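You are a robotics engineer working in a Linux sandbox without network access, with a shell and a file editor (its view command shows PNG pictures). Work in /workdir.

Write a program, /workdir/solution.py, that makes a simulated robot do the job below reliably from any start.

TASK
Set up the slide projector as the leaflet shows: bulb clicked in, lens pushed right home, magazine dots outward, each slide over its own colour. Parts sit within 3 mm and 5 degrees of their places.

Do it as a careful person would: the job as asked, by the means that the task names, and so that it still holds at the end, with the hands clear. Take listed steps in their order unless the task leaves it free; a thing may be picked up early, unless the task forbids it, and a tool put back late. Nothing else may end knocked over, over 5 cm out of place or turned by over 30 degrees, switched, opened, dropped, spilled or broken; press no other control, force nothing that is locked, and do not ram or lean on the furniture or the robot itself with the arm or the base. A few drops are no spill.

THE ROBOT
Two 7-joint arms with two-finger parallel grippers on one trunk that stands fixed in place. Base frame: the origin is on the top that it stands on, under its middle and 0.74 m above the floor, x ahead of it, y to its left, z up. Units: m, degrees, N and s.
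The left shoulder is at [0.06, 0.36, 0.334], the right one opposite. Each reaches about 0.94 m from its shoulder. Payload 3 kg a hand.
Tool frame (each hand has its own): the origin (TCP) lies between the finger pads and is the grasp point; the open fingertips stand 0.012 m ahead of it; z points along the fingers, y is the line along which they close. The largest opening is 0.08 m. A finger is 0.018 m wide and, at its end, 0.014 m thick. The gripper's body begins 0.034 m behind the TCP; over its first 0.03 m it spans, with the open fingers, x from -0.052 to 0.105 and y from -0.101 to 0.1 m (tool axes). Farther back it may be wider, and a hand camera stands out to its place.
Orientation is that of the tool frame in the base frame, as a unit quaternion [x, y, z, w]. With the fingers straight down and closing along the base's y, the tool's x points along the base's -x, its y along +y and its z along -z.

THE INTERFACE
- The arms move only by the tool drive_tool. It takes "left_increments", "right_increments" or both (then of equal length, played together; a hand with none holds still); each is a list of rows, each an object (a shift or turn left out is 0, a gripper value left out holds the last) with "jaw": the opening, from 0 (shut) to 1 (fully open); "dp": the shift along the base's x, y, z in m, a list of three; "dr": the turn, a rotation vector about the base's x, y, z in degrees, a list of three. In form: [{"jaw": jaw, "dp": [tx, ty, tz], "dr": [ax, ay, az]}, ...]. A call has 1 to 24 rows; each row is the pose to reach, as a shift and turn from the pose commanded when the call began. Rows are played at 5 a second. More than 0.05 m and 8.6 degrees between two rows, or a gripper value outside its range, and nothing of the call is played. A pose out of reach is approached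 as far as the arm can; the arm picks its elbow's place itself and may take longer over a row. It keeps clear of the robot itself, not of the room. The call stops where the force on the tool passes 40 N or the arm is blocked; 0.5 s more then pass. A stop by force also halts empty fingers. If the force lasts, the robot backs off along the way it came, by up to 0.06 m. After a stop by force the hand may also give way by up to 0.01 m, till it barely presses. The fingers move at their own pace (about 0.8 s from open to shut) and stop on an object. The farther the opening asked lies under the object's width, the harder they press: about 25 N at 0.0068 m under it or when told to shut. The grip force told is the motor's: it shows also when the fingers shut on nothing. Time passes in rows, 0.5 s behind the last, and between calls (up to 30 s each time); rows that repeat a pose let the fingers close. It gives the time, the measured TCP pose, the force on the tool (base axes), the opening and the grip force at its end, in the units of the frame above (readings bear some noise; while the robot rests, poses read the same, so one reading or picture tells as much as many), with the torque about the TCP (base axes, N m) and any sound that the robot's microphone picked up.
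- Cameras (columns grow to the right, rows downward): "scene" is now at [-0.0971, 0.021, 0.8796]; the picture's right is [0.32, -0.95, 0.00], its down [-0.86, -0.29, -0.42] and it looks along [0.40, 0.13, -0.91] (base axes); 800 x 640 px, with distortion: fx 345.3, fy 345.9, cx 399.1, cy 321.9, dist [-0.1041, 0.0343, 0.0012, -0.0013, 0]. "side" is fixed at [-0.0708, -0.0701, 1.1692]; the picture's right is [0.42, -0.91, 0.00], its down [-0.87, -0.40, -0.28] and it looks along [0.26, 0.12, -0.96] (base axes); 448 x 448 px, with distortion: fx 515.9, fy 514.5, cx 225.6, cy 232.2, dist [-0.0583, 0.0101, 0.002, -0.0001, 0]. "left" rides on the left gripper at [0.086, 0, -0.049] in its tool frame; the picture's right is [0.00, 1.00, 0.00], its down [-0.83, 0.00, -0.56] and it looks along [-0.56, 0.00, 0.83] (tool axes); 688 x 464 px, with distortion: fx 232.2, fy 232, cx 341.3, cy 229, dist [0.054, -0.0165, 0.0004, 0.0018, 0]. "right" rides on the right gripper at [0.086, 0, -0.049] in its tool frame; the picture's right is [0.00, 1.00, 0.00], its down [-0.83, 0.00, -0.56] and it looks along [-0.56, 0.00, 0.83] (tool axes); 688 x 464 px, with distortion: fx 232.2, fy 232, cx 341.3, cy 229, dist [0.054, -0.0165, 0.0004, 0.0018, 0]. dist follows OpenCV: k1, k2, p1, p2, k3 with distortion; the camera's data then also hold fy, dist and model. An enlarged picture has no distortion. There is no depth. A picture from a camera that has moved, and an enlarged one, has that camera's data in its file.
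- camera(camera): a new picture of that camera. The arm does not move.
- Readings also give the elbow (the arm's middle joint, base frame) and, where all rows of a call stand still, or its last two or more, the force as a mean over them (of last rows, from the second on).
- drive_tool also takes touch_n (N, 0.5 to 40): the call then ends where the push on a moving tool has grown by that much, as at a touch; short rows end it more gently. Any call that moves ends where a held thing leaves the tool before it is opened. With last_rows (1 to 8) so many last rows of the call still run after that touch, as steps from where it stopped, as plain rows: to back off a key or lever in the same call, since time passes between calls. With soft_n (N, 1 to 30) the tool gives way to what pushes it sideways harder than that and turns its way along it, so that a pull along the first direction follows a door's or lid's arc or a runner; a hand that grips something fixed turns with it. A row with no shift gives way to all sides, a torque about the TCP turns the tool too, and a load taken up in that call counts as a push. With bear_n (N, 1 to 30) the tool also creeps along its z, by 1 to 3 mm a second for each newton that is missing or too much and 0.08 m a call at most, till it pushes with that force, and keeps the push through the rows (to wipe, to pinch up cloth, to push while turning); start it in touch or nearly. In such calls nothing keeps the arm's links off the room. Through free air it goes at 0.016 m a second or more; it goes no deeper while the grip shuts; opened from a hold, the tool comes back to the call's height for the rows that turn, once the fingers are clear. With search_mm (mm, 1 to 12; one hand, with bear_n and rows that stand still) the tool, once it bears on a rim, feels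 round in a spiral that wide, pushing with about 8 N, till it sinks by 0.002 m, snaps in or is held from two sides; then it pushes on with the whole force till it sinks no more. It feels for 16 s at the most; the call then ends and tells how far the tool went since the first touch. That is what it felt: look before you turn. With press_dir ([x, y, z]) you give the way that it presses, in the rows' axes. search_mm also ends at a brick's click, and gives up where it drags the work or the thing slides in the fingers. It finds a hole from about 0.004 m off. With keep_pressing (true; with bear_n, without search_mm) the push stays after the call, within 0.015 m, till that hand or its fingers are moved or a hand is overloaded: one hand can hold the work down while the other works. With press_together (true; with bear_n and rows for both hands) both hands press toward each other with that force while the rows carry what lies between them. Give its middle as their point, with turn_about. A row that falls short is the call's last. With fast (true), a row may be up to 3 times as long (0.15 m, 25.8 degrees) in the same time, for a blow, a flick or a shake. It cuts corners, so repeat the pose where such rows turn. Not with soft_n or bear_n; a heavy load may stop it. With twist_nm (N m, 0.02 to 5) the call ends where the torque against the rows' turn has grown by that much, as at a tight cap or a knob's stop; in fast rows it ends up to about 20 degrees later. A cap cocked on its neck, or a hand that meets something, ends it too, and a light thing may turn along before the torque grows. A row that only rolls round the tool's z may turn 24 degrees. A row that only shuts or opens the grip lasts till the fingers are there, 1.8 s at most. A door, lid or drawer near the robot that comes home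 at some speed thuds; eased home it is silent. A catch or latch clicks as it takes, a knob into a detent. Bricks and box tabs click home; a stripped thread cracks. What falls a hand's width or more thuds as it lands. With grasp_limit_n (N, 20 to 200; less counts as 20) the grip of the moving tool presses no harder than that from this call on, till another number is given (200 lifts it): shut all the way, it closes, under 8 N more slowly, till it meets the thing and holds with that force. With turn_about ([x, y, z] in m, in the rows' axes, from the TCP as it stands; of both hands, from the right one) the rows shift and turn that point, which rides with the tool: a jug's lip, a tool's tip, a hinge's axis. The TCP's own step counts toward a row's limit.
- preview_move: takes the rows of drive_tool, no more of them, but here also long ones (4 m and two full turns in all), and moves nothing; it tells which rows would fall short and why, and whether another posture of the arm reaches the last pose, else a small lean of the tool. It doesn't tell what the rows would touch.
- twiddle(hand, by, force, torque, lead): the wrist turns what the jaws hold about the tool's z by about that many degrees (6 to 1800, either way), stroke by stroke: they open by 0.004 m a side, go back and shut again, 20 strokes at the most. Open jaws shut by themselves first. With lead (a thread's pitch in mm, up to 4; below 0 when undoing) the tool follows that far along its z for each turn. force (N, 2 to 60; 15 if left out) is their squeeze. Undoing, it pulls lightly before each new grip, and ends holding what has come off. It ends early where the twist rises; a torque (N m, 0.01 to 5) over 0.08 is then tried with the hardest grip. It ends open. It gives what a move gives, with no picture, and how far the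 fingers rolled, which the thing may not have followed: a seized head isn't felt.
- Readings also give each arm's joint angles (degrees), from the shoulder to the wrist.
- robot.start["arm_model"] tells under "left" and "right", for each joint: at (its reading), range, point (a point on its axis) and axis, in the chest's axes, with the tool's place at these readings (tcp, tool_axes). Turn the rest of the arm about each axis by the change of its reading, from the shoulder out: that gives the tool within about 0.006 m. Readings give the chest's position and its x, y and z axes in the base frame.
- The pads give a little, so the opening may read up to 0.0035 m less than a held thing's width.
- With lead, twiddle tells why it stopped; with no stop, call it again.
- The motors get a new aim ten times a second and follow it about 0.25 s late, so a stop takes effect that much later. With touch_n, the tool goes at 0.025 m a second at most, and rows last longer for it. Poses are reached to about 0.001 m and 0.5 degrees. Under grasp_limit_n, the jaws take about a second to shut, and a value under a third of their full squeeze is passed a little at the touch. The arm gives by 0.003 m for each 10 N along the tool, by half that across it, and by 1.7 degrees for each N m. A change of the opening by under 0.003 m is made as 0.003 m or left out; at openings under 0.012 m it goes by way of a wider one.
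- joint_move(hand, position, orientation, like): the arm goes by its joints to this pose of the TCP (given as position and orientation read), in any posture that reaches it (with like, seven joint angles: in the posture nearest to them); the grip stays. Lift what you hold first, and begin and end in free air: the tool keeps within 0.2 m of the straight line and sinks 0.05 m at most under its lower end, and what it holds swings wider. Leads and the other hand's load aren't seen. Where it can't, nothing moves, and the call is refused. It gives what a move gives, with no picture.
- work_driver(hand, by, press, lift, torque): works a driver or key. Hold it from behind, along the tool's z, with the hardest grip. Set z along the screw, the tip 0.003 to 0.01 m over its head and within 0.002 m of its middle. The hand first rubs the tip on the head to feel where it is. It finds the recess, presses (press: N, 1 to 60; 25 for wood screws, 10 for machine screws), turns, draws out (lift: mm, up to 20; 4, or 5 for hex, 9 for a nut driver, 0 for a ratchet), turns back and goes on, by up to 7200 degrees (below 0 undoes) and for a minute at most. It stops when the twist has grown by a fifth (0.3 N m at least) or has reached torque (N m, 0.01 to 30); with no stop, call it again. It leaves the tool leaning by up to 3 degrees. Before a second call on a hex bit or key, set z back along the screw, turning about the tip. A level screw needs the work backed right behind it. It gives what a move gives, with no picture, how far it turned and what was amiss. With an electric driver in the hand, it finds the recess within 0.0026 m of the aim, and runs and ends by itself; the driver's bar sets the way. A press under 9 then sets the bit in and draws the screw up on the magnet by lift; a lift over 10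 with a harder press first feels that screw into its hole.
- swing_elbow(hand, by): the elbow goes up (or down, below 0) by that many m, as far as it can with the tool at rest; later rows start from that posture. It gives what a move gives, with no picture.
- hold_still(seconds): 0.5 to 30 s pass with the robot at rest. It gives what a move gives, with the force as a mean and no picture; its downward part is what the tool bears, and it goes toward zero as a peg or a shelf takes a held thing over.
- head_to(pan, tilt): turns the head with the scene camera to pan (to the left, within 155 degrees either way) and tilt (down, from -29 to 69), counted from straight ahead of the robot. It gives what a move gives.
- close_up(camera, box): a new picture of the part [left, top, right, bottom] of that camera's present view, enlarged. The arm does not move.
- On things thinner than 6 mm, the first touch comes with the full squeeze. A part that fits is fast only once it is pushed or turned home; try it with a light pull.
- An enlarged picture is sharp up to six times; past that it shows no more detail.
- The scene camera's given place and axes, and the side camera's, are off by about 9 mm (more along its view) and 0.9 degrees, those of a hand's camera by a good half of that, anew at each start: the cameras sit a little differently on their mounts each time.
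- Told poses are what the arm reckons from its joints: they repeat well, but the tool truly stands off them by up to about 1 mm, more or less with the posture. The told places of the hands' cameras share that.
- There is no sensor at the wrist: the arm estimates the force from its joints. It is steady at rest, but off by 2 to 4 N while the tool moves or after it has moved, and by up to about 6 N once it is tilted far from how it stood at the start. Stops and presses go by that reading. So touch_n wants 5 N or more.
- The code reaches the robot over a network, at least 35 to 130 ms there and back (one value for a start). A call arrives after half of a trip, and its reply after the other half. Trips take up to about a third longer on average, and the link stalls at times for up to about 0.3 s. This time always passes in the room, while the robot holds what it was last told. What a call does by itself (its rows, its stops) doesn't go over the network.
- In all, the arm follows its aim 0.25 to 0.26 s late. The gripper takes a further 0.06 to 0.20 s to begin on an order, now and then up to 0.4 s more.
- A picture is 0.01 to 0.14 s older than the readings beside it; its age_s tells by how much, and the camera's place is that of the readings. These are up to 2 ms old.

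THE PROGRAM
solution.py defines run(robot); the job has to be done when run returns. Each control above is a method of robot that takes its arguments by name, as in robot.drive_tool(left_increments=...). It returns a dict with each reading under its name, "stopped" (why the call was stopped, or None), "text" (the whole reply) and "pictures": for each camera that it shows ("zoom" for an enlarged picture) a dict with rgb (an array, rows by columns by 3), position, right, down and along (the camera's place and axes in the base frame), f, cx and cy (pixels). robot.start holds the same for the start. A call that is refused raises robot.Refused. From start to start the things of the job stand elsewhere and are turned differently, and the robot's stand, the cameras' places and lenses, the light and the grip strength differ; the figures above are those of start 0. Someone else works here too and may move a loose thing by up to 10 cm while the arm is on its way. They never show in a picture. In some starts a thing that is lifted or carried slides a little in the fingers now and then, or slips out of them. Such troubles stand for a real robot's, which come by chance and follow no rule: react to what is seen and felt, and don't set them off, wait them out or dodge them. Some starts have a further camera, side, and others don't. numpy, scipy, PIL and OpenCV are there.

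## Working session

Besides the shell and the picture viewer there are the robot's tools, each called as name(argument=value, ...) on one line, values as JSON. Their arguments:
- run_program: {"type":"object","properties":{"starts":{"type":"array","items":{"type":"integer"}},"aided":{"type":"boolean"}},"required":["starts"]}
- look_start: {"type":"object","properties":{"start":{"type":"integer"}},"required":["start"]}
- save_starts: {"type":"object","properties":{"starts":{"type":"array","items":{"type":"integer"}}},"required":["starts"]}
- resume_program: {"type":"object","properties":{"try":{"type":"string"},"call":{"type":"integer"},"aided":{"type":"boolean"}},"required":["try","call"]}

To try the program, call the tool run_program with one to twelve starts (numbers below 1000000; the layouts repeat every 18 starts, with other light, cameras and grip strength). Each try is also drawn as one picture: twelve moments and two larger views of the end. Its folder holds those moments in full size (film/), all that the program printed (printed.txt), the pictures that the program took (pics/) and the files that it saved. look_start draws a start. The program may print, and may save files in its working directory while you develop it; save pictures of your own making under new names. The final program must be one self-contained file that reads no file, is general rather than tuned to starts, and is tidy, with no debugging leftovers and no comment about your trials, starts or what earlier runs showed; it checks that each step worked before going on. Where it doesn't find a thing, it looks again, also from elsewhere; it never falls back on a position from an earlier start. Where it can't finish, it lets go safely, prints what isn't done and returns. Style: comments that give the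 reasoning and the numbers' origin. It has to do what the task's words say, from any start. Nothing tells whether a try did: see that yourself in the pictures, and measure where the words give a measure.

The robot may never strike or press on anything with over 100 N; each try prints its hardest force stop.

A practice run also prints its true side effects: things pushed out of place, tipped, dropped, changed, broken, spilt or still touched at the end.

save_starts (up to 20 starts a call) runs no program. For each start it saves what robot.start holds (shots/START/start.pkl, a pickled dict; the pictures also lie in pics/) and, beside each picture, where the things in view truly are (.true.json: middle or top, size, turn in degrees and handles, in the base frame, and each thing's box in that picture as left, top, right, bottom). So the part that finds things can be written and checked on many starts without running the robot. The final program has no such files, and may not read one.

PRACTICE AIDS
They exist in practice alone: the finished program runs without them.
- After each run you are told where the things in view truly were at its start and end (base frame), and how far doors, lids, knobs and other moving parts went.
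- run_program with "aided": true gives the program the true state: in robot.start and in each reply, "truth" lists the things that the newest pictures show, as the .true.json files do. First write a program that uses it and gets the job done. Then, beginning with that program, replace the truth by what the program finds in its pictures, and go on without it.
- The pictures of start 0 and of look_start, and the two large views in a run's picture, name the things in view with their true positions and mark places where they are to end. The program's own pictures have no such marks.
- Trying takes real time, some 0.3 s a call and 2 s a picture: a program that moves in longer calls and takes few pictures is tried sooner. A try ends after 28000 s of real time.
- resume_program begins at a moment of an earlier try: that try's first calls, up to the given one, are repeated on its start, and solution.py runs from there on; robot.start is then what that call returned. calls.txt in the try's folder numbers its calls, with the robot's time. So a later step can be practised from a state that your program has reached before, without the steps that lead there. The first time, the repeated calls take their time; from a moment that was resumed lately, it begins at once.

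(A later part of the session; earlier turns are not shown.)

```bash
cd /workdir; sed -n 1,260p src/job.py
```

```text
# ---------------------------------------------------------------- doing the job
TOUCH = 8  # N; twice the error of the force reading, and half of what shoves the projector along the table
CLICK = (22, 32)  # N; the bulb's socket takes it at some 15, and no push fit needs over 30
DOTS = np.array([[PITCH * (k - 2), -29.3, 17.5] for k in range(5)]) / 1000  # their middles, in the magazine's frame


class Job(Scout):
    allotted = False  # whether the dots of the magazine in its tray have been read

    def move(self, hand, poses, step=0.02, **options):
        trouble = self.rig.glide(hand, poses, step, **options)
        if trouble:
            raise Setback(f"the {hand} hand didn't get there: {trouble}")

    def withdraw(self, hand):
        """Draw the open fingers straight back, slowly at first; where the arm can't follow that, lift them off."""
        rig, tool = self.rig, self.rig.tool(hand)
        rig.glide(hand, [tool @ shift(z=-back) for back in (0.003, 0.008, 0.015, 0.025, HOVER)])
        if apart(rig.tool(hand), tool)[0] < CLEAR - 0.01:
            rig.glide(hand, [shift(z=up) @ rig.tool(hand) for up in (0.005, 0.015, CLEAR)], 0.01, touch_n=TOUCH)

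    def grasp(self, hand, part, T, grip, visit):
        """From the visit's first pose, close the fingers on the part, which was seen at T."""
        rig = self.rig
        hold, opening = visit.choice
        tool = T @ hold
        try:
            self.move(hand, [tool @ shift(z=-0.06)])
            if isinstance(part, Plate) and abs(hold[0, 2]) > 0.9:
                # Beside a plate that lies flat, the fingertips feel for the ground and stay just clear of it.
                self.move(hand, [tool @ shift(z=-0.004)], 0.005, touch_n=TOUCH)
                if rig.glide(hand, [tool @ shift(z=0.008)], 0.0007, touch_n=TOUCH):
                    hold = hold @ shift(z=(inv(tool) @ rig.tool(hand))[2, 3] - 0.0005)
            if rig.glide(hand, [T @ hold], 0.005, touch_n=TOUCH):
                self.snags.append(T @ hold)
                raise Setback(f"something is in the way of the fingers at the {part.name}")
            rig.jaws(hand, 0)
            if not self.fills(hand, grip):
                rig.jaws(hand, opening)
                raise Setback(f"the fingers missed the {part.name}")
        except Setback:
            rig.glide(hand, [tool @ shift(z=-HOVER)], 0.01)
            part.sure = False
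            raise
        self.failures.pop()
        part.holder, part.T, part.grip, part.fast, part.alarms = hand, inv(hold), grip, False, 0

    def fills(self, hand, grip):
        """Whether the opening fits this grip. The pads give by up to 3.5 mm (on a slide, by one); a long part may lie askew."""
        return max(grip.width - 0.004, 0.001) < self.rig.width(hand) < 1.04 * grip.width + 0.002

    def pick(self, part, aside=False):
        rig = self.rig
        self.empty_hands()
        for _ in range(6):
            _, hand, grip, visit = self.plan_pick(part, aside=aside)
            if hand is None:
                self.clear_way(part)
                continue
            self.park(OTHER[hand])
            self.visit(hand, visit, visit.choice[1])
            before = self.where(part)
            self.find(hand, part)
            distance, angle = apart(before, self.where(part))
            if distance < 0.006 and angle < 5 and self.has_room(hand, part, *visit.choice):
                break
            self.failures.pop()
        else:
            raise Setback(f"no hand gets at the {part.name}")
        # A part that is in its seat, or on the way in, comes out the way it went in.
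        home, mouth = self.where(part.home), np.array(part.entry[-1]) / 1000
        offset = (inv(home) @ self.where(part) - part.seat)[:3, 3]
        inside = np.linalg.norm(np.cross(offset, unit(mouth))) < 0.008 and 0 < (mouth - offset) @ unit(mouth) < 0.08
        out = home[:3, :3] @ unit(mouth) * ((mouth - offset) @ unit(mouth)) if inside else 0.006 * Z
        self.grasp(hand, part, self.where(part), grip, visit)
        part.sure = part.level or not isinstance(part, Plate)  # an edge-on look tells enough only of a plate that stood level
        self.move(hand, [shift(*way) @ rig.tool(hand) for way in (0.002 * unit(out), out, out + 0.054 * Z)], 0.01)

    def empty_hands(self):
        for hand in OTHER:
            for part in self.load(hand):
                self.set_down(part)

    def has_room(self, hand, part, hold, opening):
        """Whether the way to this hold is still free, once the things close to it have been measured too."""
        tool = self.where(part) @ hold
        boxes, halves = stacked(hand_boxes(opening))
        boxes = np.array(sampled([tool @ shift(z=-HOVER), tool]))[:, None] @ boxes

        def gap(other):
            return box_gap(boxes, halves, *stacked(placed(self.where(other), other.boxes))).min()

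        others = [other for other in self.known() if other is not part and other.holder not in OTHER]
        for other in others:
            if other.holder is None and not other.sure and gap(other) < 0.012:
                self.refine(hand, other)
        return all(gap(other) > 0 for other in others)

    def clear_way(self, part):
        """Where there is no room to take a part, set aside a neighbour whose turn is still to come, or else draw the part out."""
        if self.next_part() is not part:
            raise Hitch(f"the {part.name} has to wait for room")
        others = [other for other in self.steps if other is not part and other.holder is None and not isinstance(other, Plate)]
        for other in sorted(others, key=lambda other: apart(other.T, self.where(part))[0])[:2]:
            if self.plan_pick(part, [other])[1] and self.plan_pick(other, aside=True)[1]:
                self.pick(other, aside=True)
                self.check_hold(other)
                return self.set_down(other)
        self.drag(part)

    def drag(self, part):
        """Slide a part along the table, with the shut fingertips bearing lightly on it."""
        rig, (hand, visit) = self.rig, self.plan_drag(part)
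        if visit.poses is None:
            raise Setback(f"no hand has room to take the {part.name}")
        move, tool, before = visit.choice, visit.poses[1], self.where(part)
        self.dead_ends.append(before[:2, 3])
        self.park(OTHER[hand])
        rig.jaws(hand, 0)
        self.visit(hand, visit)
        self.find(hand, part)
        if apart(before, self.where(part))[0] > 0.006:
            return
        try:
            self.move(hand, [tool @ shift(z=-0.015)], 0.005, touch_n=TOUCH)
            if not rig.glide(hand, [tool @ shift(z=0.008)], 0.001, touch_n=TOUCH):
                raise Setback(f"the fingertips don't meet the {part.name}")
            start = rig.tool(hand)
            rig.glide(hand, [move @ start], 0.0065, bear_n=TOUCH, press_dir=[0, 0, -1], touch_n=2.5 * TOUCH)
            part.T = shift(*(rig.tool(hand) - start)[:2, 3]) @ part.T
        finally:
            part.level = part.sure = False
            self.withdraw(hand)
        self.inspect(part)

    def check_hold(self, part):
        """See how the part lies in the fingers. It can slide between the pads, and swing about their line."""
        hand = part.holder
        self.rig.rest()
        if self.rig.width(hand) < 0.001:
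            self.lose(part)
            raise Setback(f"the {part.name} has slipped out")
        if part.edge_on():
            return
        tool, T = self.rig.tool(hand), self.where(part)
        sighting = self.measure(self.picture(hand, part, 0.008), part, [0.002, 0.0003, 0.002, 1, 3, 1], 0.005, tool)
        if part.blindness(inv(part.T)):
            aside = np.cross(sighting.T[:3, 3] - T[:3, 3], unit(T[:3, 3] - apply(tool, HAND_EYE)))
            part.sure &= shows(part, sighting) and np.linalg.norm(aside) < 0.0015
            return
        if sighting.found < part.least + 0.12:
            pads = tool @ shift(z=PAD)
            swings = [pads @ turn("y", angle) @ inv(pads) @ T for angle in (0, 12, -12, 25, -25, 40, -40, 55, -55, 75, -75)]
            wider = self.climb(self.picture(hand, part, 0.025), part, swings, [0.005, 0.0005, 0.005, 2, 8, 2], 0.01, 0.00025,
                               lambda sighting: sighting.found * min(sighting.share, 0.6), 15, pads)[1]
            sighting = wider if wider.found > 1.5 * sighting.found else sighting  # among so many poses, chance does more
        if not shows(part, sighting):
            part.grip = part.grip._replace(cost=np.inf)
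            raise Hitch(f"the {part.name} has slipped")
        distance, angle = apart(sighting.T, T)
        if distance > 0.0012 or angle > 1.7:  # less than that is the fit's own scatter
            self.note(part, sighting.T, hand)
        part.sure = not part.blindness(inv(part.T))

    def end_shows(self, plate):
        """Whether a plate that stands edge-on to the hand's camera ends where it should."""
        shot, T = self.picture(plate.holder, plate, 0.008), self.where(plate)
        tips = apply(T, SIGNS * plate.boxes[0][1] * [0, 1, 1])
        tip = tips[np.argmin(shot.project(tips)[:, 1])]
        beyond = unit(np.cross(shot.pose[:3, 0], tip - shot.eye))
        along = np.arange(-0.005, 0.004, 0.0002)
        shown = shot.sample(shot.channels, shot.project(tip + along[:, None] * beyond))
        # The end is the first sharp step in colour. It measures 0.2 at least, and the edge of a shadow under 0.1.
        steps = np.linalg.norm((shown[4:] - shown[:-4]) * [0.4, 1, 1], axis=1)
        ended = steps > np.clip(0.55 * steps.max(), 0.1, 0.2)
        if not shot.sees(tip[None], self.screens(tip, plate))[0] or not (ended.any() or plate.level):
            return True
        end = along[2 + np.argmax(ended) + np.argmax(steps[np.argmax(ended):][:5])]
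        # Its corner is rounded by 0.2 mm; what the other hand has measured may be off by a further millimetre.
        return abs(end + 0.0002) < (0.0013 if plate.level else 0.0021)

    def show_side(self, part):
        """Where a part stands edge-on or end-on to its holder's camera, only the other one sees how it lies."""
        hand, side = part.holder, np.sign(FOOT[part.holder][1])
        # The fingers point toward the other arm or ahead, one above the other.
        ways = [(dip / 25, [shift(x, side * 0.05, 0.22) @ turn("z", yaw) @ turn("y", 90 + dip) @ turn("z", roll)], None)
                for x in (0.32, 0.42) for yaw in (0, -45 * side, -90 * side) for dip in (10, 25, 40) for roll in (90, -90)]
        visit = self.best_visit(self.space(hand), ways, self.hull(hand))
        if visit.poses is None:
            raise Setback(f"the {part.name} can't be held up")
        self.park(OTHER[hand])
        self.visit(hand, visit)
        T, pads = self.where(part), self.rig.tool(hand) @ shift(z=PAD)
        viewer = self.view(corners(placed(T, part.boxes)), np.sign(pads[2, 1]) * pads[:3, 1], 0.18, part)
        swings = [pads @ turn("y", angle) @ inv(pads) @ T for angle in (0, 15, -15, 30, -30)]
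        sighting = self.climb(self.picture(viewer, part, 0.02), part, swings, [0.005, 0.001, 0.005, 1, 8, 1], 0.012, 0.00025,
                              lambda sighting: sighting.found * min(sighting.share, 0.8), 10, pads)[1]
        if sighting.share < 0.5 or not shows(part, sighting):
            raise Hitch(f"the {viewer} hand doesn't see the {part.name}")
        self.failures.pop()
        self.note(part, sighting.T, hand)
        part.sure = True

    def set_down(self, part):
        rig, hand = self.rig, part.holder
        visit = self.plan_rest(part)
        if visit.poses is None:
            raise Setback(f"there is no room to set the {part.name} down")
        self.park(OTHER[hand])
        self.visit(hand, visit)
        low = visit.poses[-1]
        if not rig.glide(hand, [shift(z=0.008) @ low], 0.004, touch_n=TOUCH):
            rig.glide(hand, [shift(z=-0.026) @ low], 0.0015, touch_n=TOUCH)
        self.failures.pop()
        rig.jaws(hand, rig.width(hand) + 0.012)
        self.note(part, visit.choice, None)
        part.level = part.sure = False
        self.withdraw(hand)
        self.find(hand, part)

    def hand_over(self, part, grip, give, take):
        rig, giver, taker = self.rig, part.holder, OTHER[part.holder]
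        self.park(taker)
        self.visit(giver, give)
        self.check_hold(part)
        self.visit(taker, take, take.choice[1])
        sighting = self.measure(self.picture(taker, part, 0.005), part, [0.0015] * 3 + [1.5] * 3, 0.005)
        if not shows(part, sighting) or sighting.found < part.least + 0.12:  # so close and in free air, a true fit is a good one
            raise Hitch(f"the {taker} hand doesn't see the {part.name}")
        width = part.grip.width
        self.grasp(taker, part, sighting.T, grip, take)
        self.failures.pop()
        rig.jaws(giver, width + 0.008)
        self.withdraw(giver)

    def check_home(self, hand, part, near):
        """Measure the part's home anew, as a whole or near the seat, which is what the hand has to hit."""
        home = part.home
        around = placed(pose(part.seat[:3, 3]), [box(-70, 70, -70, 70, -35, 10)]) if near else home.boxes
        shot = self.rig.shot(hand, corners(placed(self.where(home), around)))
        spread, reach = ([0.001, 0.001, 0.0005, 0.1, 0.1, 0.2], 0.003) if near else ([0.003, 0.003, 0.0007, 0.1, 0.1, 1], 0.007)
        sighting = self.measure(shot, home, spread, reach, seeds=range(3))
        if sighting.share > 0.1 and sighting.found > home.least:
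            self.note(home, sighting.T, home.holder)
        elif sighting.share > 0.1 and not near:
            home.sure = False
            raise Setback(f"the {home.name} isn't where it was")

    def push_home(self, hand, part, landing, feel):
        """From the mouth of its seat, ease the part in until it touches. Gives whether that was at the end."""
        rig = self.rig
        *_, near, seated = self.entry_poses(part, landing, part.T)
        way, depth = unit(seated[:3, 3] - near[:3, 3]), apart(seated, near)[0]

        def short():
            return (seated[:3, 3] - rig.tool(hand)[:3, 3]) @ way

        def astray():
```

```bash
cd /workdir; sed -n 260,489p src/job.py
```

```text
        def astray():
            return np.linalg.norm(np.cross(seated[:3, 3] - rig.tool(hand)[:3, 3], way))

        def push(distance, step, force):
            return rig.glide(hand, [shift(*way * distance) @ rig.tool(hand)], step, touch_n=force)

        rig.sounds.clear()
        if not rig.glide(hand, [near, near, shift(*way * -0.004) @ seated], 0.003, touch_n=TOUCH):
            push(0.012, 0.001, TOUCH)
        if feel and short() > part.slack and rig.width(hand) > 0.001:
            rig.do("drive_tool", **{hand + "_increments": [{"dp": [0, 0, 0]}] * 2},
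                   bear_n=TOUCH, search_mm=4, press_dir=way.tolist())
            if short() < depth - 0.008 and astray() < 0.005:
                push(short() + 0.008, 0.001, TOUCH)
        for force in CLICK if part.name == "bulb" and short() < 0.009 and astray() < 0.005 else ():  # its base is 11 mm long
            if "snap" not in rig.sounds:
                push(0.014, 0.001, force)
        if astray() < 0.005 and ("snap" in rig.sounds if part.name == "bulb" else short() < part.slack):
            return True
        rig.glide(hand, [shift(*way * (short() - depth)) @ rig.tool(hand)], 0.005)
        return False

    def put_in(self, part, visit):
        rig, hand, landing = self.rig, part.holder, visit.choice
        self.park(OTHER[hand])
        self.visit(hand, visit)
        self.check_hold(part)
        self.check_home(hand, part, False)
        way = self.entry_poses(part, landing, part.T)[:-1]
        self.move(hand, way, 0.005, touch_n=TOUCH)
        edge_on = part.edge_on()
        try:
            for feel in (False, True):
                self.check_hold(part)
                # After the other hand has looked twice, the touch may decide.
                if not part.sure or edge_on and part.alarms < 2 and not self.end_shows(part):
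                    part.alarms += 1
                    raise Hitch(f"the {part.name} seems to have slipped")
                self.check_home(hand, part, True)
                if self.push_home(hand, part, landing, feel):
                    break
            else:
                raise Setback(f"the {part.name} doesn't go in")
        except Setback:
            rig.glide(hand, way[::-1], 0.01)
            raise
        self.failures.pop()
        rig.jaws(hand, part.grip.width + part.play)
        part.holder, part.T = part.home, part.seated(landing)
        part.fast, part.level, part.sure = True, False, False
        self.withdraw(hand)
        self.check_home(hand, part, True)
        if edge_on:
            self.inspect(part)
        else:
            sighting = self.measure(self.picture(hand, part, 0.006), part, [0.002] * 3 + [2] * 3, 0.006)
            if not shows(part, sighting):
                raise Setback(f"the {part.name} doesn't show in its place")
            self.note(part, sighting.T, part.home)
        if not self.sits_home(part):
            raise Setback(f"the {part.name} isn't right home")

    def sits_home(self, part):
        """Whether a part, as just measured, is in its seat; then it counts as put in.

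        The seat holds a part true, so the bounds only allow for the measuring. The bulb has to have clicked.
        """
        seen = inv(self.where(part.home)) @ self.where(part)
        seat = min((part.seated(landing) for _, landing in part.landings), key=lambda T: apart(T, seen)[1])
        distance, angle = apart(seat, seen)
        part.sure = distance < 0.0035 and angle < 8 and (part.fast or part.name != "bulb")
        if part.sure:
            part.holder, part.T, part.level = part.home, seat, True
        return part.sure

    def read_dots(self, magazine):
        """The colours along the side of the magazine that is taken for its front, or None if it is bare."""
        T = self.where(magazine)
        hand = self.view(apply(T, DOTS), -T[:3, 1], 0.2, magazine)
        self.find(hand, magazine)
        shot = self.picture(hand, magazine, 0.03)
        dots = shot.project(apply(self.where(magazine), DOTS[:, None] + 0.003 * SIGNS * [1, 0, 1]))
        # Shade dims and tints all the dots alike, so only their differences count.
        shown = shot.sample(Colours(shot).channels, dots).mean(1)
        shown -= shown.mean(0)
        if shown[:, 1].std() < 0.25:  # in warmth the dots scatter by 0.8, a bare side by 0.02
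            return None
        return max(itertools.permutations(COLOURS), key=lambda order: (shown * [PAINTS[colour][:3] for colour in order]).sum())

    def face_dots(self, magazine):
        """The magazine's two sides differ only by the dots; look until they have been seen."""
        bare = []
        for _ in range(2):
            try:
                if self.read_dots(magazine):
                    return
                bare.append(magazine.T)
            except Setback:
                if magazine.T is None:
                    raise
            magazine.T = magazine.T @ HALF_TURN
        if bare:
            magazine.T = bare[-1] @ HALF_TURN  # the side that can't be seen

    def install(self, part):
        """Take a part and put it in, with changes of grip if need be."""
        if not part.home.sure:
            self.inspect(part.home)
        if part.holder not in OTHER and not (part.level and part.holder is None):
            if not part.sure:
                self.inspect(part)
            if self.sits_home(part):
                return
        if part.name == "magazine" and part.holder is None:
            self.face_dots(part)
        for changes in range(6):
            if part.holder not in OTHER:
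                self.pick(part)
            self.check_hold(part)
            if not part.sure:
                self.show_side(part)
            visit = self.seat_visit(part.holder, part, part.T, part.grip.width) if part.seats_with(part.grip) else NOWHERE
            bearable = visit.cost - 3 * changes  # each change of grip makes the next one less welcome
            rests = part.rests_with(part.grip)
            if bearable > (RELAY_COST if rests else HANDOVER_COST + 3):
                cost, *meeting = [np.inf] if rests else self.plan_handover(part)
                if cost + HANDOVER_COST < bearable:
                    self.hand_over(part, *meeting)
                    continue
                if visit.poses is None or rests:
                    self.set_down(part)
                    continue
            return self.put_in(part, visit)
        raise Setback(f"no hand can put the {part.name} in")

    def allot_slots(self, magazine):
        """Read the dots of the magazine in its tray; each slide belongs over its own colour."""
        order = self.read_dots(magazine)
        if order is None:
            magazine.T, magazine.sure = magazine.T @ HALF_TURN, False
            raise Setback("the magazine's dots don't face outward")
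        for dot, colour in zip(DOTS, order):
            self.kit[colour + " slide"].seat[0, 3] = dot[0]
        self.allotted = True

    def recover(self, undisturbed):
        """See what the hands still hold, and where everything else is."""
        rig = self.rig
        rig.rest()
        for hand in OTHER:
            for part in self.load(hand):
                part.level = part.sure = False
                if rig.width(hand) < 0.001:
                    self.lose(part)
        # A survey takes the hands out past the table's edge, which is no place for a load if it can be helped.
        if not (undisturbed and any(self.load(hand) for hand in OTHER)):
            self.survey()
            # The head may be wrong about what has fallen, which would spoil the plans for the other parts too.
            for part in self.todo():
                if part.holder is None and part.last is not None and not (part.level or part.sure):
                    self.inspect(part)
        if any(part.holder in OTHER and part.grip.cost == np.inf for part in self.steps):
            self.empty_hands()

    def todo(self):
        return [part for part in self.steps if not (part.holder is part.home and part.sure)]

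    def next_part(self):
        """The leaflet leaves the slides' order free, so one that is easy to get at goes first."""
        todo = self.todo()
        if todo[0].home.name != "magazine":
            return todo[0]
        for part in todo:
            if part.holder is not None:
                return part
        costs = []
        for part in todo:
            costs.append(min(self.plan_pick(part)[0], 1000 + part.level))  # with no room for any, a fallen one is to blame
            if costs[-1] < 10:
                break
        return todo[int(np.argmin(costs))]

    def prepare(self):
        """Get the arms out of the head's view, over whatever may stand there, and align the hands' cameras."""
        self.unseen = [box(420, 800, -500, 500, 0, 268), box(50, 650, -700, 700, 0, 120)]
        self.park_both()
        for hand in OTHER:
            if not self.rig.calibrate(hand):
                raise Setback(f"the {hand} camera doesn't make out the fingers")
        self.rig.do("head_to", pan=0, tilt=66)

    def work(self, undisturbed):
        """Go on from whatever state things are in, until a last look from the head finds nothing amiss."""
        magazine = self.kit["magazine"]
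        if self.table is None:
            self.prepare()
        for _ in range(3):
            self.recover(undisturbed)
            if not self.todo():
                return
            while self.todo():
                if magazine in self.todo():
                    self.allotted = False
                if self.todo()[0].home is magazine and not self.allotted:
                    self.allot_slots(magazine)
                self.install(self.next_part())

    def run(self):
        """Give up only after a dozen setbacks with no step gained."""
        setbacks, least, undisturbed = 0, len(self.steps), False
        while setbacks < 12:
            try:
                self.work(undisturbed)
                break
            except Setback as setback:
                print(f"Setback: {setback}.")
                setbacks = setbacks + 1 if len(self.todo()) >= least else 1
                least = min(least, len(self.todo()))
                undisturbed = isinstance(setback, Hitch) and setbacks < 5
        for leave in (self.empty_hands, self.park_both):
            try:
                leave()
            except Setback as setback:
                print(f"Setback: {setback}.")
        left = ", ".join(part.name for part in self.todo())
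        print(f"Not done: {left}." if left else "The projector is set up.")


def run(robot):
    Job(Rig(robot)).run()
```

```bash
cd /workdir; cat src/room.py; sed -n 1,75p src/edges.py
```

```text
# ---------------------------------------------------------------- what may collide
def box(x0, x1, y0, y1, z0, z1):
    """A box from its limits in mm, as (pose, half sizes in m)."""
    low, high = np.array([x0, y0, z0]) / 1000, np.array([x1, y1, z1]) / 1000
    return pose((low + high) / 2), np.abs(high - low) / 2


def placed(T, boxes):
    return [(T @ B, half) for B, half in boxes]


def stacked(boxes):
    return np.array([B for B, _ in boxes]), np.array([half for _, half in boxes])


def chain(*balls):
    """Balls (x, y, z, radius in mm) strung 35 mm apart at most along the given ones."""
    balls = np.array(balls, float)
    out = [balls[:1]]
    for a, b in zip(balls, balls[1:]):
        n = int(np.ceil(np.linalg.norm(b[:3] - a[:3]) / 35))
        out.append(a + np.arange(1, n + 1)[:, None] / n * (b - a))
    return np.vstack(out) / 1000


# The arm's hull, link by link in the frames of link_frames, measured in pictures of the arm.
LINK_BALLS = [chain((0, 0, -170, 58), (0, -25, -85, 60), (0, -72, 0, 60), (0, -5, 0, 58)),
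              chain((0, 0, 72, 60), (0, -85, 25, 60), (0, -170, 0, 58)),
              chain((0, 0, -115, 58), (10, 10, -60, 60), (82, 55, 0, 58), (82, 0, 0, 56)),
              chain((0, 0, 55, 58), (-72, 60, 10, 60), (-82, 110, 0, 58)),
              chain((0, 0, -245, 58), (0, 12, -195, 58), (0, 72, -130, 36), (0, 88, -60, 36), (0, 76, 0, 54)),
              chain((0, 0, 5, 54), (88, 28, 0, 54), (88, -15, 0, 48)),
              chain((0, 0, 72, 47))]
BALLS = np.vstack(LINK_BALLS)
BALL_LINK = np.concatenate([np.full(len(b), i) for i, b in enumerate(LINK_BALLS)])
# What stands still of the robot: the arms' feet, and the head's pole with its plate.
FRAME_BALLS = np.vstack([chain((0, 0, 0, 72), (0, 0, 50, 66), (0, 0, 141, 56)) + np.append(foot, 0) for foot in FOOT.values()]
                        + [chain((0, 0, 15, 58)), chain((-12, 0, 100, 28), (-150, 0, 950, 34))])
FOOT_BOXES = [box(-154, 0, -66, 66, 0, 14), box(-130, 10, -64, 64, 0, 75), box(-110, 0, -48, 48, 0, 110)] + [
    part for side in (1, -1) for part in placed(turn("z", side * 11), [box(-125, 20, 0, side * 93.5, 0, 14),
                                                                        box(0, 32, 0, side * 82, 0, 14)])]
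FRAME_BOXES = [part for foot in FOOT.values() for part in placed(pose(foot), FOOT_BOXES)] + [box(-130, 72, -30, 30, 40, 105)]
# The arms' own control keeps a hand, but not its fingers, out of a column about each foot, as preview_move tells.
# The hand's body and rear block have to stay 12 mm farther out than its camera. The columns are set 5 mm too
# slim here, since narrow ways are avoided anyway and the control itself is asked before each approach.
KEEP_OUT = np.vstack([chain((65, 354, 30, 82), (65, 354, 190, 82)), chain((65, -360, 30, 88), (65, -360, 190, 88))])
# Body, rear block, camera, its bracket and the wrist's handle, in the tool frame.
HAND_BOXES = [box(-22, 22, -102, 102, -112, -34), box(-53, -22, -46, 46, -86, -44), box(72, 106, -15, 15, -82, -41),
              box(22, 80, -8, 8, -102, -64), box(-30, 30, -95, 95, -148, -112)]


def room_boxes(near, far):
    """The room about a table with these corners: the wall 55 mm behind it, and the neighbours' tables and things."""
    return [box(far[0] * 1000 + 45, 2000, -2000, 2000, -500, 2000), box(-1000, 1000, far[1] * 1000 + 250, 2000, -500, 220),
            box(-1000, 1000, near[1] * 1000 - 250, -2000, -500, 220)]


def hand_boxes(width):
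    """The hand with its fingers at this opening (m); a finger's shank bends outward behind the pad."""
    w = width * 500
    return HAND_BOXES + [box(-x, x, s * (w + y0), s * (w + y1), z0, z1) for s in (1, -1) for x, y0, y1, z0, z1
                         in ((9, 0, 14.4, -6, 12), (9.5, 8, 21, -15, -6), (10.5, 10, 27, -34, -15))]


def arm_balls(frames):
    """Centres of the hull's balls, (n, balls, 3)."""
    F = frames[:, BALL_LINK]
    return np.einsum("nbij,bj->nbi", F[..., :3, :3], BALLS[:, :3]) + F[..., :3, 3]


def ball_gap(centres, radii, others):
    """Least gap between moving balls (n, b, 3) and balls (x, y, z, r), which are fixed or move too."""
    others = np.broadcast_to(others, (len(centres),) + others.shape[-2:])
    d2 = ((centres ** 2).sum(-1)[:, :, None] + (others[..., :3] ** 2).sum(-1)[:, None]
          - 2 * centres @ others[..., :3].transpose(0, 2, 1))
    return (np.sqrt(np.maximum(d2, 0)) - radii[:, None] - others[:, None, :, 3]).min((1, 2))


def ball_box_gap(centres, radii, frames, halves):
    """Least gap between balls (n or 1, b, 3) and boxes (n or 1, k, 4, 4)."""
    local = (centres[:, None] - frames[:, :, None, :3, 3]) @ frames[:, :, :3, :3]
    out = np.abs(local) - halves[:, None]
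    depth = np.minimum(np.maximum(np.maximum(out[..., 0], out[..., 1]), out[..., 2]), 0)
    out = np.maximum(out, 0)
    return (np.sqrt(np.einsum("nkbi,nkbi->nkb", out, out)) + depth - radii).min((1, 2))


def box_gap(moving, moving_halves, fixed, fixed_halves, enough=0.06):
    """Least gap between moving boxes (n, k, 4, 4) and fixed ones, by separating axes, told up to `enough`."""
    offset = np.einsum("mji,nkmj->nkmi", fixed[:, :3, :3], moving[:, :, None, :3, 3] - fixed[:, :3, 3])
    rough = (np.linalg.norm(np.maximum(np.abs(offset) - fixed_halves, 0), axis=-1)
             - np.linalg.norm(moving_halves, axis=1)[:, None])
    n, k, m = np.nonzero(rough < enough)
    gap = np.full(len(moving), enough)
    if len(n):
        t, a, b = offset[n, k, m], fixed_halves[m], moving_halves[k]
        C = fixed[m, :3, :3].transpose(0, 2, 1) @ moving[n, k, :3, :3]
        A = np.abs(C)
        best = np.maximum((np.abs(t) - a - np.einsum("pij,pj->pi", A, b)).max(1),
                          (np.abs(np.einsum("pi,pij->pj", t, C)) - b - np.einsum("pi,pij->pj", a, A)).max(1))
        i1, i2 = [1, 2, 0], [2, 0, 1]
        across = (np.abs(t[:, i2, None] * C[:, i1] - t[:, i1, None] * C[:, i2])
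                  - a[:, i1, None] * A[:, i2] - a[:, i2, None] * A[:, i1]
                  - b[:, None, i1] * A[:, :, i2] - b[:, None, i2] * A[:, :, i1])
        length = np.sqrt(np.maximum(1 - C ** 2, 1e-9))
        best = np.maximum(best, np.where(length > 0.1, across / length, -1).max((1, 2)))
        np.minimum.at(gap, n, best)
    return gap


def corners(boxes):
    """The eight corners of each box, in one list."""
    return np.vstack([apply(T, SIGNS * half) for T, half in boxes])


class Space:
    """The room, the robot's frame and the resting arm, as one moving arm meets them."""

    def __init__(self, hand, boxes, other_angles, other_boxes):
        self.hand = hand
        self.room = stacked(FRAME_BOXES + list(boxes))
        frames = link_frames(OTHER[hand], other_angles)
        self.fixed = np.vstack([FRAME_BALLS, np.column_stack([arm_balls(frames)[0], BALLS[:, 3]])])
        self.other_tool = stacked(placed(frames[0, 7], other_boxes))

    def tool_gaps(self, tools, hull):
        """For the hand's boxes at tool poses (n, 4, 4): the gaps to the room's things, to the robot's stand and to the table."""
        boxes, halves = stacked(hull)
        boxes = tools[:, None] @ boxes
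        low = (boxes[..., 2, 3] - (np.abs(boxes[..., 2, :3]) * halves).sum(-1)).min(1)
        stand = ball_box_gap(FRAME_BALLS[None, :, :3], FRAME_BALLS[:, 3], boxes, halves)
        for some, more in ((np.s_[:2], 0.012), (np.s_[2:len(HAND_BOXES)], 0)):
            stand = np.minimum(stand, ball_box_gap(KEEP_OUT[None, :, :3], KEEP_OUT[:, 3] + more, boxes[:, some], halves[some]))
        return np.array([box_gap(boxes, halves, *self.room), stand, low])

    def link_gaps(self, angles, hull):
        """Gap of the links to the room, and of the arm and hand to the robot's two arms."""
        frames = link_frames(self.hand, angles)
        centres, radii = arm_balls(frames), BALLS[:, 3]
        boxes, halves = stacked(hull)
        boxes = frames[:, 7, None] @ boxes
        far, inner, fore = BALL_LINK >= 2, BALL_LINK <= 3, BALL_LINK == 4
        outer = np.arange(len(BALLS)) >= np.argmax(fore) + 3  # the forearm's root always lies near the upper arm
        room = np.minimum(ball_box_gap(centres[:, far], radii[far], self.room[0][None], self.room[1]),
                          (centres[:, far, 2] - radii[far]).min(1))
        own = np.concatenate([centres, np.broadcast_to(radii[:, None], centres.shape[:2] + (1,))], -1)
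        other = self.fixed[len(FRAME_BALLS):]
        robot = np.min([ball_gap(centres[:, far], radii[far], self.fixed),
                        ball_gap(centres[:, outer], radii[outer], own[:, BALL_LINK <= 1]),
                        ball_box_gap(centres[:, far], radii[far], self.other_tool[0][None], self.other_tool[1]),
                        ball_box_gap(other[None, :, :3], other[:, 3], boxes, halves),
                        ball_box_gap(centres[:, inner], radii[inner], boxes, halves),
                        # The hand's corner may come near the forearm beside it; the joints' ranges allow for that.
                        ball_box_gap(centres[:, fore], radii[fore], boxes, halves) + 0.015], 0)
        return room, robot

    def gaps(self, angles, hull):
        """For each posture, the gaps of each kind. That to the robot's arms comes last."""
        room, robot = self.link_gaps(angles, hull)
        tools = link_frames(self.hand, angles)[:, 7]
        boxes, halves = stacked(hull)
        # Behind the table and up by the head, nothing has been seen.
        fence = np.minimum(tools[:, 0, 3] + 0.12, 0.78 - tools[:, 2, 3])
        return np.array([room, fence, *self.tool_gaps(tools, hull),
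                         np.minimum(robot, box_gap(tools[:, None] @ boxes, halves, *self.other_tool))])

    def best_posture(self, ways, hull, near=None, limit=np.inf):
        """The cheapest of several ways for the tool, and the posture to begin it in: (cost, index, angles).

        A way is (cost, tool poses). A posture costs for its twist, for joints near their limits and for narrow
        gaps, all along the way. The index is None if no way costs less than the limit.
        """
        found = []
        for index, (cost, poses) in enumerate(ways):
            start = postures(self.hand, poses[-1]) if cost < limit else []
            if not len(start):
                continue
            line = [start[np.argsort(strain(start))[:40:2]]]
            for T in poses[-2::-1]:
                ahead = follow(self.hand, line[-1], T)
                line = [q[np.isfinite(ahead[:, 0])] for q in line + [ahead]]
                if not len(line[0]):
                    break
            line = np.stack(line[::-1], 1)
            costs = cost + strain(line).max(1) + (np.abs(np.diff(line, axis=1)).max((1, 2), initial=0) / 50) ** 2
            if near is not None:
                costs += np.abs(line[:, 0] - near).max(1) / 150
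            found += [(c, index, q) for c, q in zip(costs, line) if c < limit]
        found.sort(key=lambda entry: entry[0])
        best = (limit, None, None)
        for first in range(0, min(len(found), 240), 12):
            batch = [entry for entry in found[first:first + 12] if entry[0] < best[0]]
            if not batch:
                break
            gaps = np.array(self.link_gaps(np.vstack([line for _, _, line in batch]), hull))
            for (cost, index, line), (room, robot) in zip(batch, gaps.reshape(2, len(batch), -1).min(2).T):
                cost += narrowness(room, 0.012, 0.05) + narrowness(robot, 0.013, 0.045)
                if cost < best[0]:
                    best = (cost, index, line[0])
        return best

    def route(self, start, goal, hull):
        """Corners of a way in joint space that keeps clear (less so only near an end that isn't), or None."""
        ends = np.array([start, goal])
        end_gaps = self.gaps(ends, hull)

        def free(a, b):
            line = a + np.linspace(0, 1, int(np.abs(b - a).max() / 3) + 2)[:, None] * (b - a)
            # From each end's own gap of each kind, the demand grows by half a millimetre for each degree travelled.
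            away = np.abs(line[:, None] - ends).max(-1) * 0.0005
            need = np.minimum((end_gaps[:, None] - 0.002 + away).min(-1), [[0.03]] * 5 + [[0.02]])
            return all((self.gaps(line[i], hull) >= need[:, i]).all() for i in (np.s_[::-5], np.s_[:]))

        def shortened(way):
            kept, i = [], 0
            while i < len(way) - 1:
                i = next(j for j in range(len(way) - 1, i, -1) if j == i + 1 or free(way[i], way[j]))
                kept.append(way[i])
            return kept

        if free(start, goal):
            return [goal]
        # Grow a tree from each end. Their first branches go straight up, which mostly does it.
        trees = [([start], [-1]), ([goal], [-1])]
        for nodes, parents in trees:
            for _ in range(3):
                above = follow(self.hand, nodes[-1], shift(z=0.06) @ tool_pose(self.hand, nodes[-1]))[0]
                if ((above > LOW + 3) & (above < HIGH - 3)).all() and free(nodes[-1], above):
                    parents.append(len(nodes) - 1)
                    nodes.append(above)
        pairs = sorted(itertools.product(range(len(trees[0][0])), range(len(trees[1][0]))), key=sum)[1:]
        for attempt in range(800):
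            if not pairs:
                side = attempt % 2
                (nodes, parents), (far_nodes, _) = trees[side], trees[1 - side]
                centre = start + CHANCE.random() * (goal - start)
                aim = centre + CHANCE.random() * (EASY - centre) + CHANCE.normal(size=7) * (15 + attempt * 0.1)
                aim = np.clip(aim, LOW + 6, HIGH - 6)
                i = int(np.argmin(np.linalg.norm(np.array(nodes) - aim, axis=1)))
                new = nodes[i] + (aim - nodes[i]) * min(1, CHANCE.uniform(15, 60) / np.abs(aim - nodes[i]).max())
                if not free(nodes[i], new):
                    continue
                nodes.append(new)
                parents.append(i)
                j = int(np.argmin(np.linalg.norm(np.array(far_nodes) - new, axis=1)))
                pairs = [(j, len(nodes) - 1) if side else (len(nodes) - 1, j)]
            pair = pairs.pop(0)
            if free(trees[0][0][pair[0]], trees[1][0][pair[1]]):
                halves = []
                for (nodes, parents), i in zip(trees, pair):
                    halves.append([nodes[i]])
                    while parents[i] >= 0:
                        i = parents[i]
                        halves[-1].append(nodes[i])
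                return shortened(halves[0][::-1] + halves[1])
        return None


EASY = np.array([0, -15, 0, 125, 0, 70, -45.0])  # elbow up, wrist straight, the last joint in mid range


def strain(angles):
    """What a posture costs: its twist from the easy one, and joints within 25 degrees of a limit."""
    margin = np.minimum(angles - LOW, HIGH - angles) - [0, 15, 0, 4, 0, 0, 0]  # it won't fold back tighter than this
    cost = (((angles - EASY) / [110, 120, 70, 200, 70, 150, 300]) ** 2 + (np.maximum(25 - margin, 0) / 13) ** 2).sum(-1)
    return np.where(margin.min(-1) < 3, np.inf, cost)


def narrowness(gap, least, ample):
    """What a gap costs: nothing if it is ample, 3 if it is the least that will do."""
    return np.inf if gap < least else 3 * (max(ample - gap, 0) / (ample - least)) ** 2


# ---------------------------------------------------------------- fitting a part's edges to pictures
class Shape:
    """A part as the camera sees it: points on its edges, and convex solids that hide what lies behind.

    Each point has the edge's direction, the normals of the two faces that meet there, a radius if the edge
    is rounded, and a tone. A rounded edge, and a cylinder's flank, show only as an outline. The tone says
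    how the part differs from whatever lies beyond its outline (see Shot.channels); 0 stands for unknown.
    Its spots are points that show a colour from whichever side. All sizes are given in mm.
    """

    def __init__(self, spacing=2.0):
        self.spacing, self.rows, self.solids, self.spots, self.key = spacing, [], [], {}, None

    def paint(self, colour, *limits):
        """Spots all through a box; "not red" marks where the red has to end. The first box is what to look for."""
        ranges = [np.linspace(a, b, min(int(abs(b - a) / 6) + 1, 5)) for a, b in zip(limits[::2], limits[1::2])]
        spots = np.array(list(itertools.product(*ranges))) / 1000
        self.spots[colour] = np.vstack([self.spots.get(colour, spots[:0]), spots])
        self.key = self.key or (colour, spots.mean(0))

    def edge(self, points, along, normal1, normal2, radius=0.0, tone=(0, 0, 0), outline=False, printed=False):
        points = np.atleast_2d(points) / 1000
        for side in (1, -1) if radius else (0,):
            columns = [along, normal1, normal2, tone, [radius / 1000, side, outline, printed]]
            self.rows.append(np.hstack([points] + [np.broadcast_to(c, (len(points), np.shape(c)[-1])) for c in columns]))

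    def line(self, a, b, *args, **kwargs):
        a, b = np.array(a, float), np.array(b, float)
        n = max(1, int(round(np.linalg.norm(b - a) / self.spacing)))
        self.edge(a + (np.arange(n)[:, None] + 0.5) / n * (b - a), unit(b - a), *args, **kwargs)

    def solid(self, corners):
        planes = ConvexHull(np.array(corners, float) / 1000).equations
        self.solids.append(np.unique(planes.round(7), axis=0))

    def block(self, x0, x1, y0, y1, z0, z1, radius=0.0, edges=True, **kwargs):
        low, high = np.minimum([x0, y0, z0], [x1, y1, z1]), np.maximum([x0, y0, z0], [x1, y1, z1])
        middle, half = (low + high) / 2, (high - low) / 2 - radius
        self.solid([middle + s * (half + radius * axis) for s in SIGNS for axis in np.eye(3)])
        for i, j, k in ((0, 1, 2), (1, 2, 0), (2, 0, 1)) if edges else ():
            for s in SIGNS[SIGNS[:, i] < 0]:
                n1, n2 = np.eye(3)[j] * s[j], np.eye(3)[k] * s[k]
                a = middle + s * half
                self.line(a, a + 2 * half * np.eye(3)[i], n1, n2, radius, **kwargs)

    def bar(self, section, start, end, axes, ends=True, **kwargs):
        """A convex section (a, b) drawn out from start to end; axes names the axes of a, b and the length."""
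        A = np.eye(3)[["xyz".index(c) for c in axes]]
        section = np.array(section, float)
        self.solid([np.append(p, c) @ A for p in section for c in (start, end)])
        sides = np.roll(section, -1, 0) - section
        normals = unit(sides[:, ::-1] * [1, -1])
        normals *= np.sign((normals * (section - section.mean(0))).sum(1))[:, None]
        normals = np.column_stack([normals, np.zeros(len(section))]) @ A
        for i, p in enumerate(section):
            self.line(np.append(p, start) @ A, np.append(p, end) @ A, normals[i - 1], normals[i], **kwargs)
            for c, way in ((start, np.sign(start - end)), (end, np.sign(end - start))) if ends else ():
                self.line(np.append(p, c) @ A, np.append(p + sides[i], c) @ A, normals[i], way * A[2], **kwargs)

    def ring(self, centre, axis, r, at, normal1, normal2, radius=0.0, **kwargs):
        """A circular edge about an axis; the normals are (outward, along the axis)."""
        u, v, w = np.roll(np.eye(3), -"xyz".index(axis) - 1, 0)
        angle = np.linspace(0, 2 * np.pi, max(8, int(2 * np.pi * r / self.spacing)), endpoint=False)[:, None]
        out = np.cos(angle) * u + np.sin(angle) * v
        n1, n2 = (unit(n[0] * out + n[1] * w) for n in (normal1, normal2))
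        self.edge(centre + at * w + r * out, np.cross(w, out), n1, n2, radius, **kwargs)
        return centre + at * w + r * out

    def drum(self, centre, axis, r, start, end, rims=(True, True), flanks=True, hides=True, **kwargs):
        u, v, w = np.roll(np.eye(3), -"xyz".index(axis) - 1, 0)
        centre = np.array(centre, float)
        if hides:
            self.solid([centre + c * w + r * (np.cos(a) * u + np.sin(a) * v)
```

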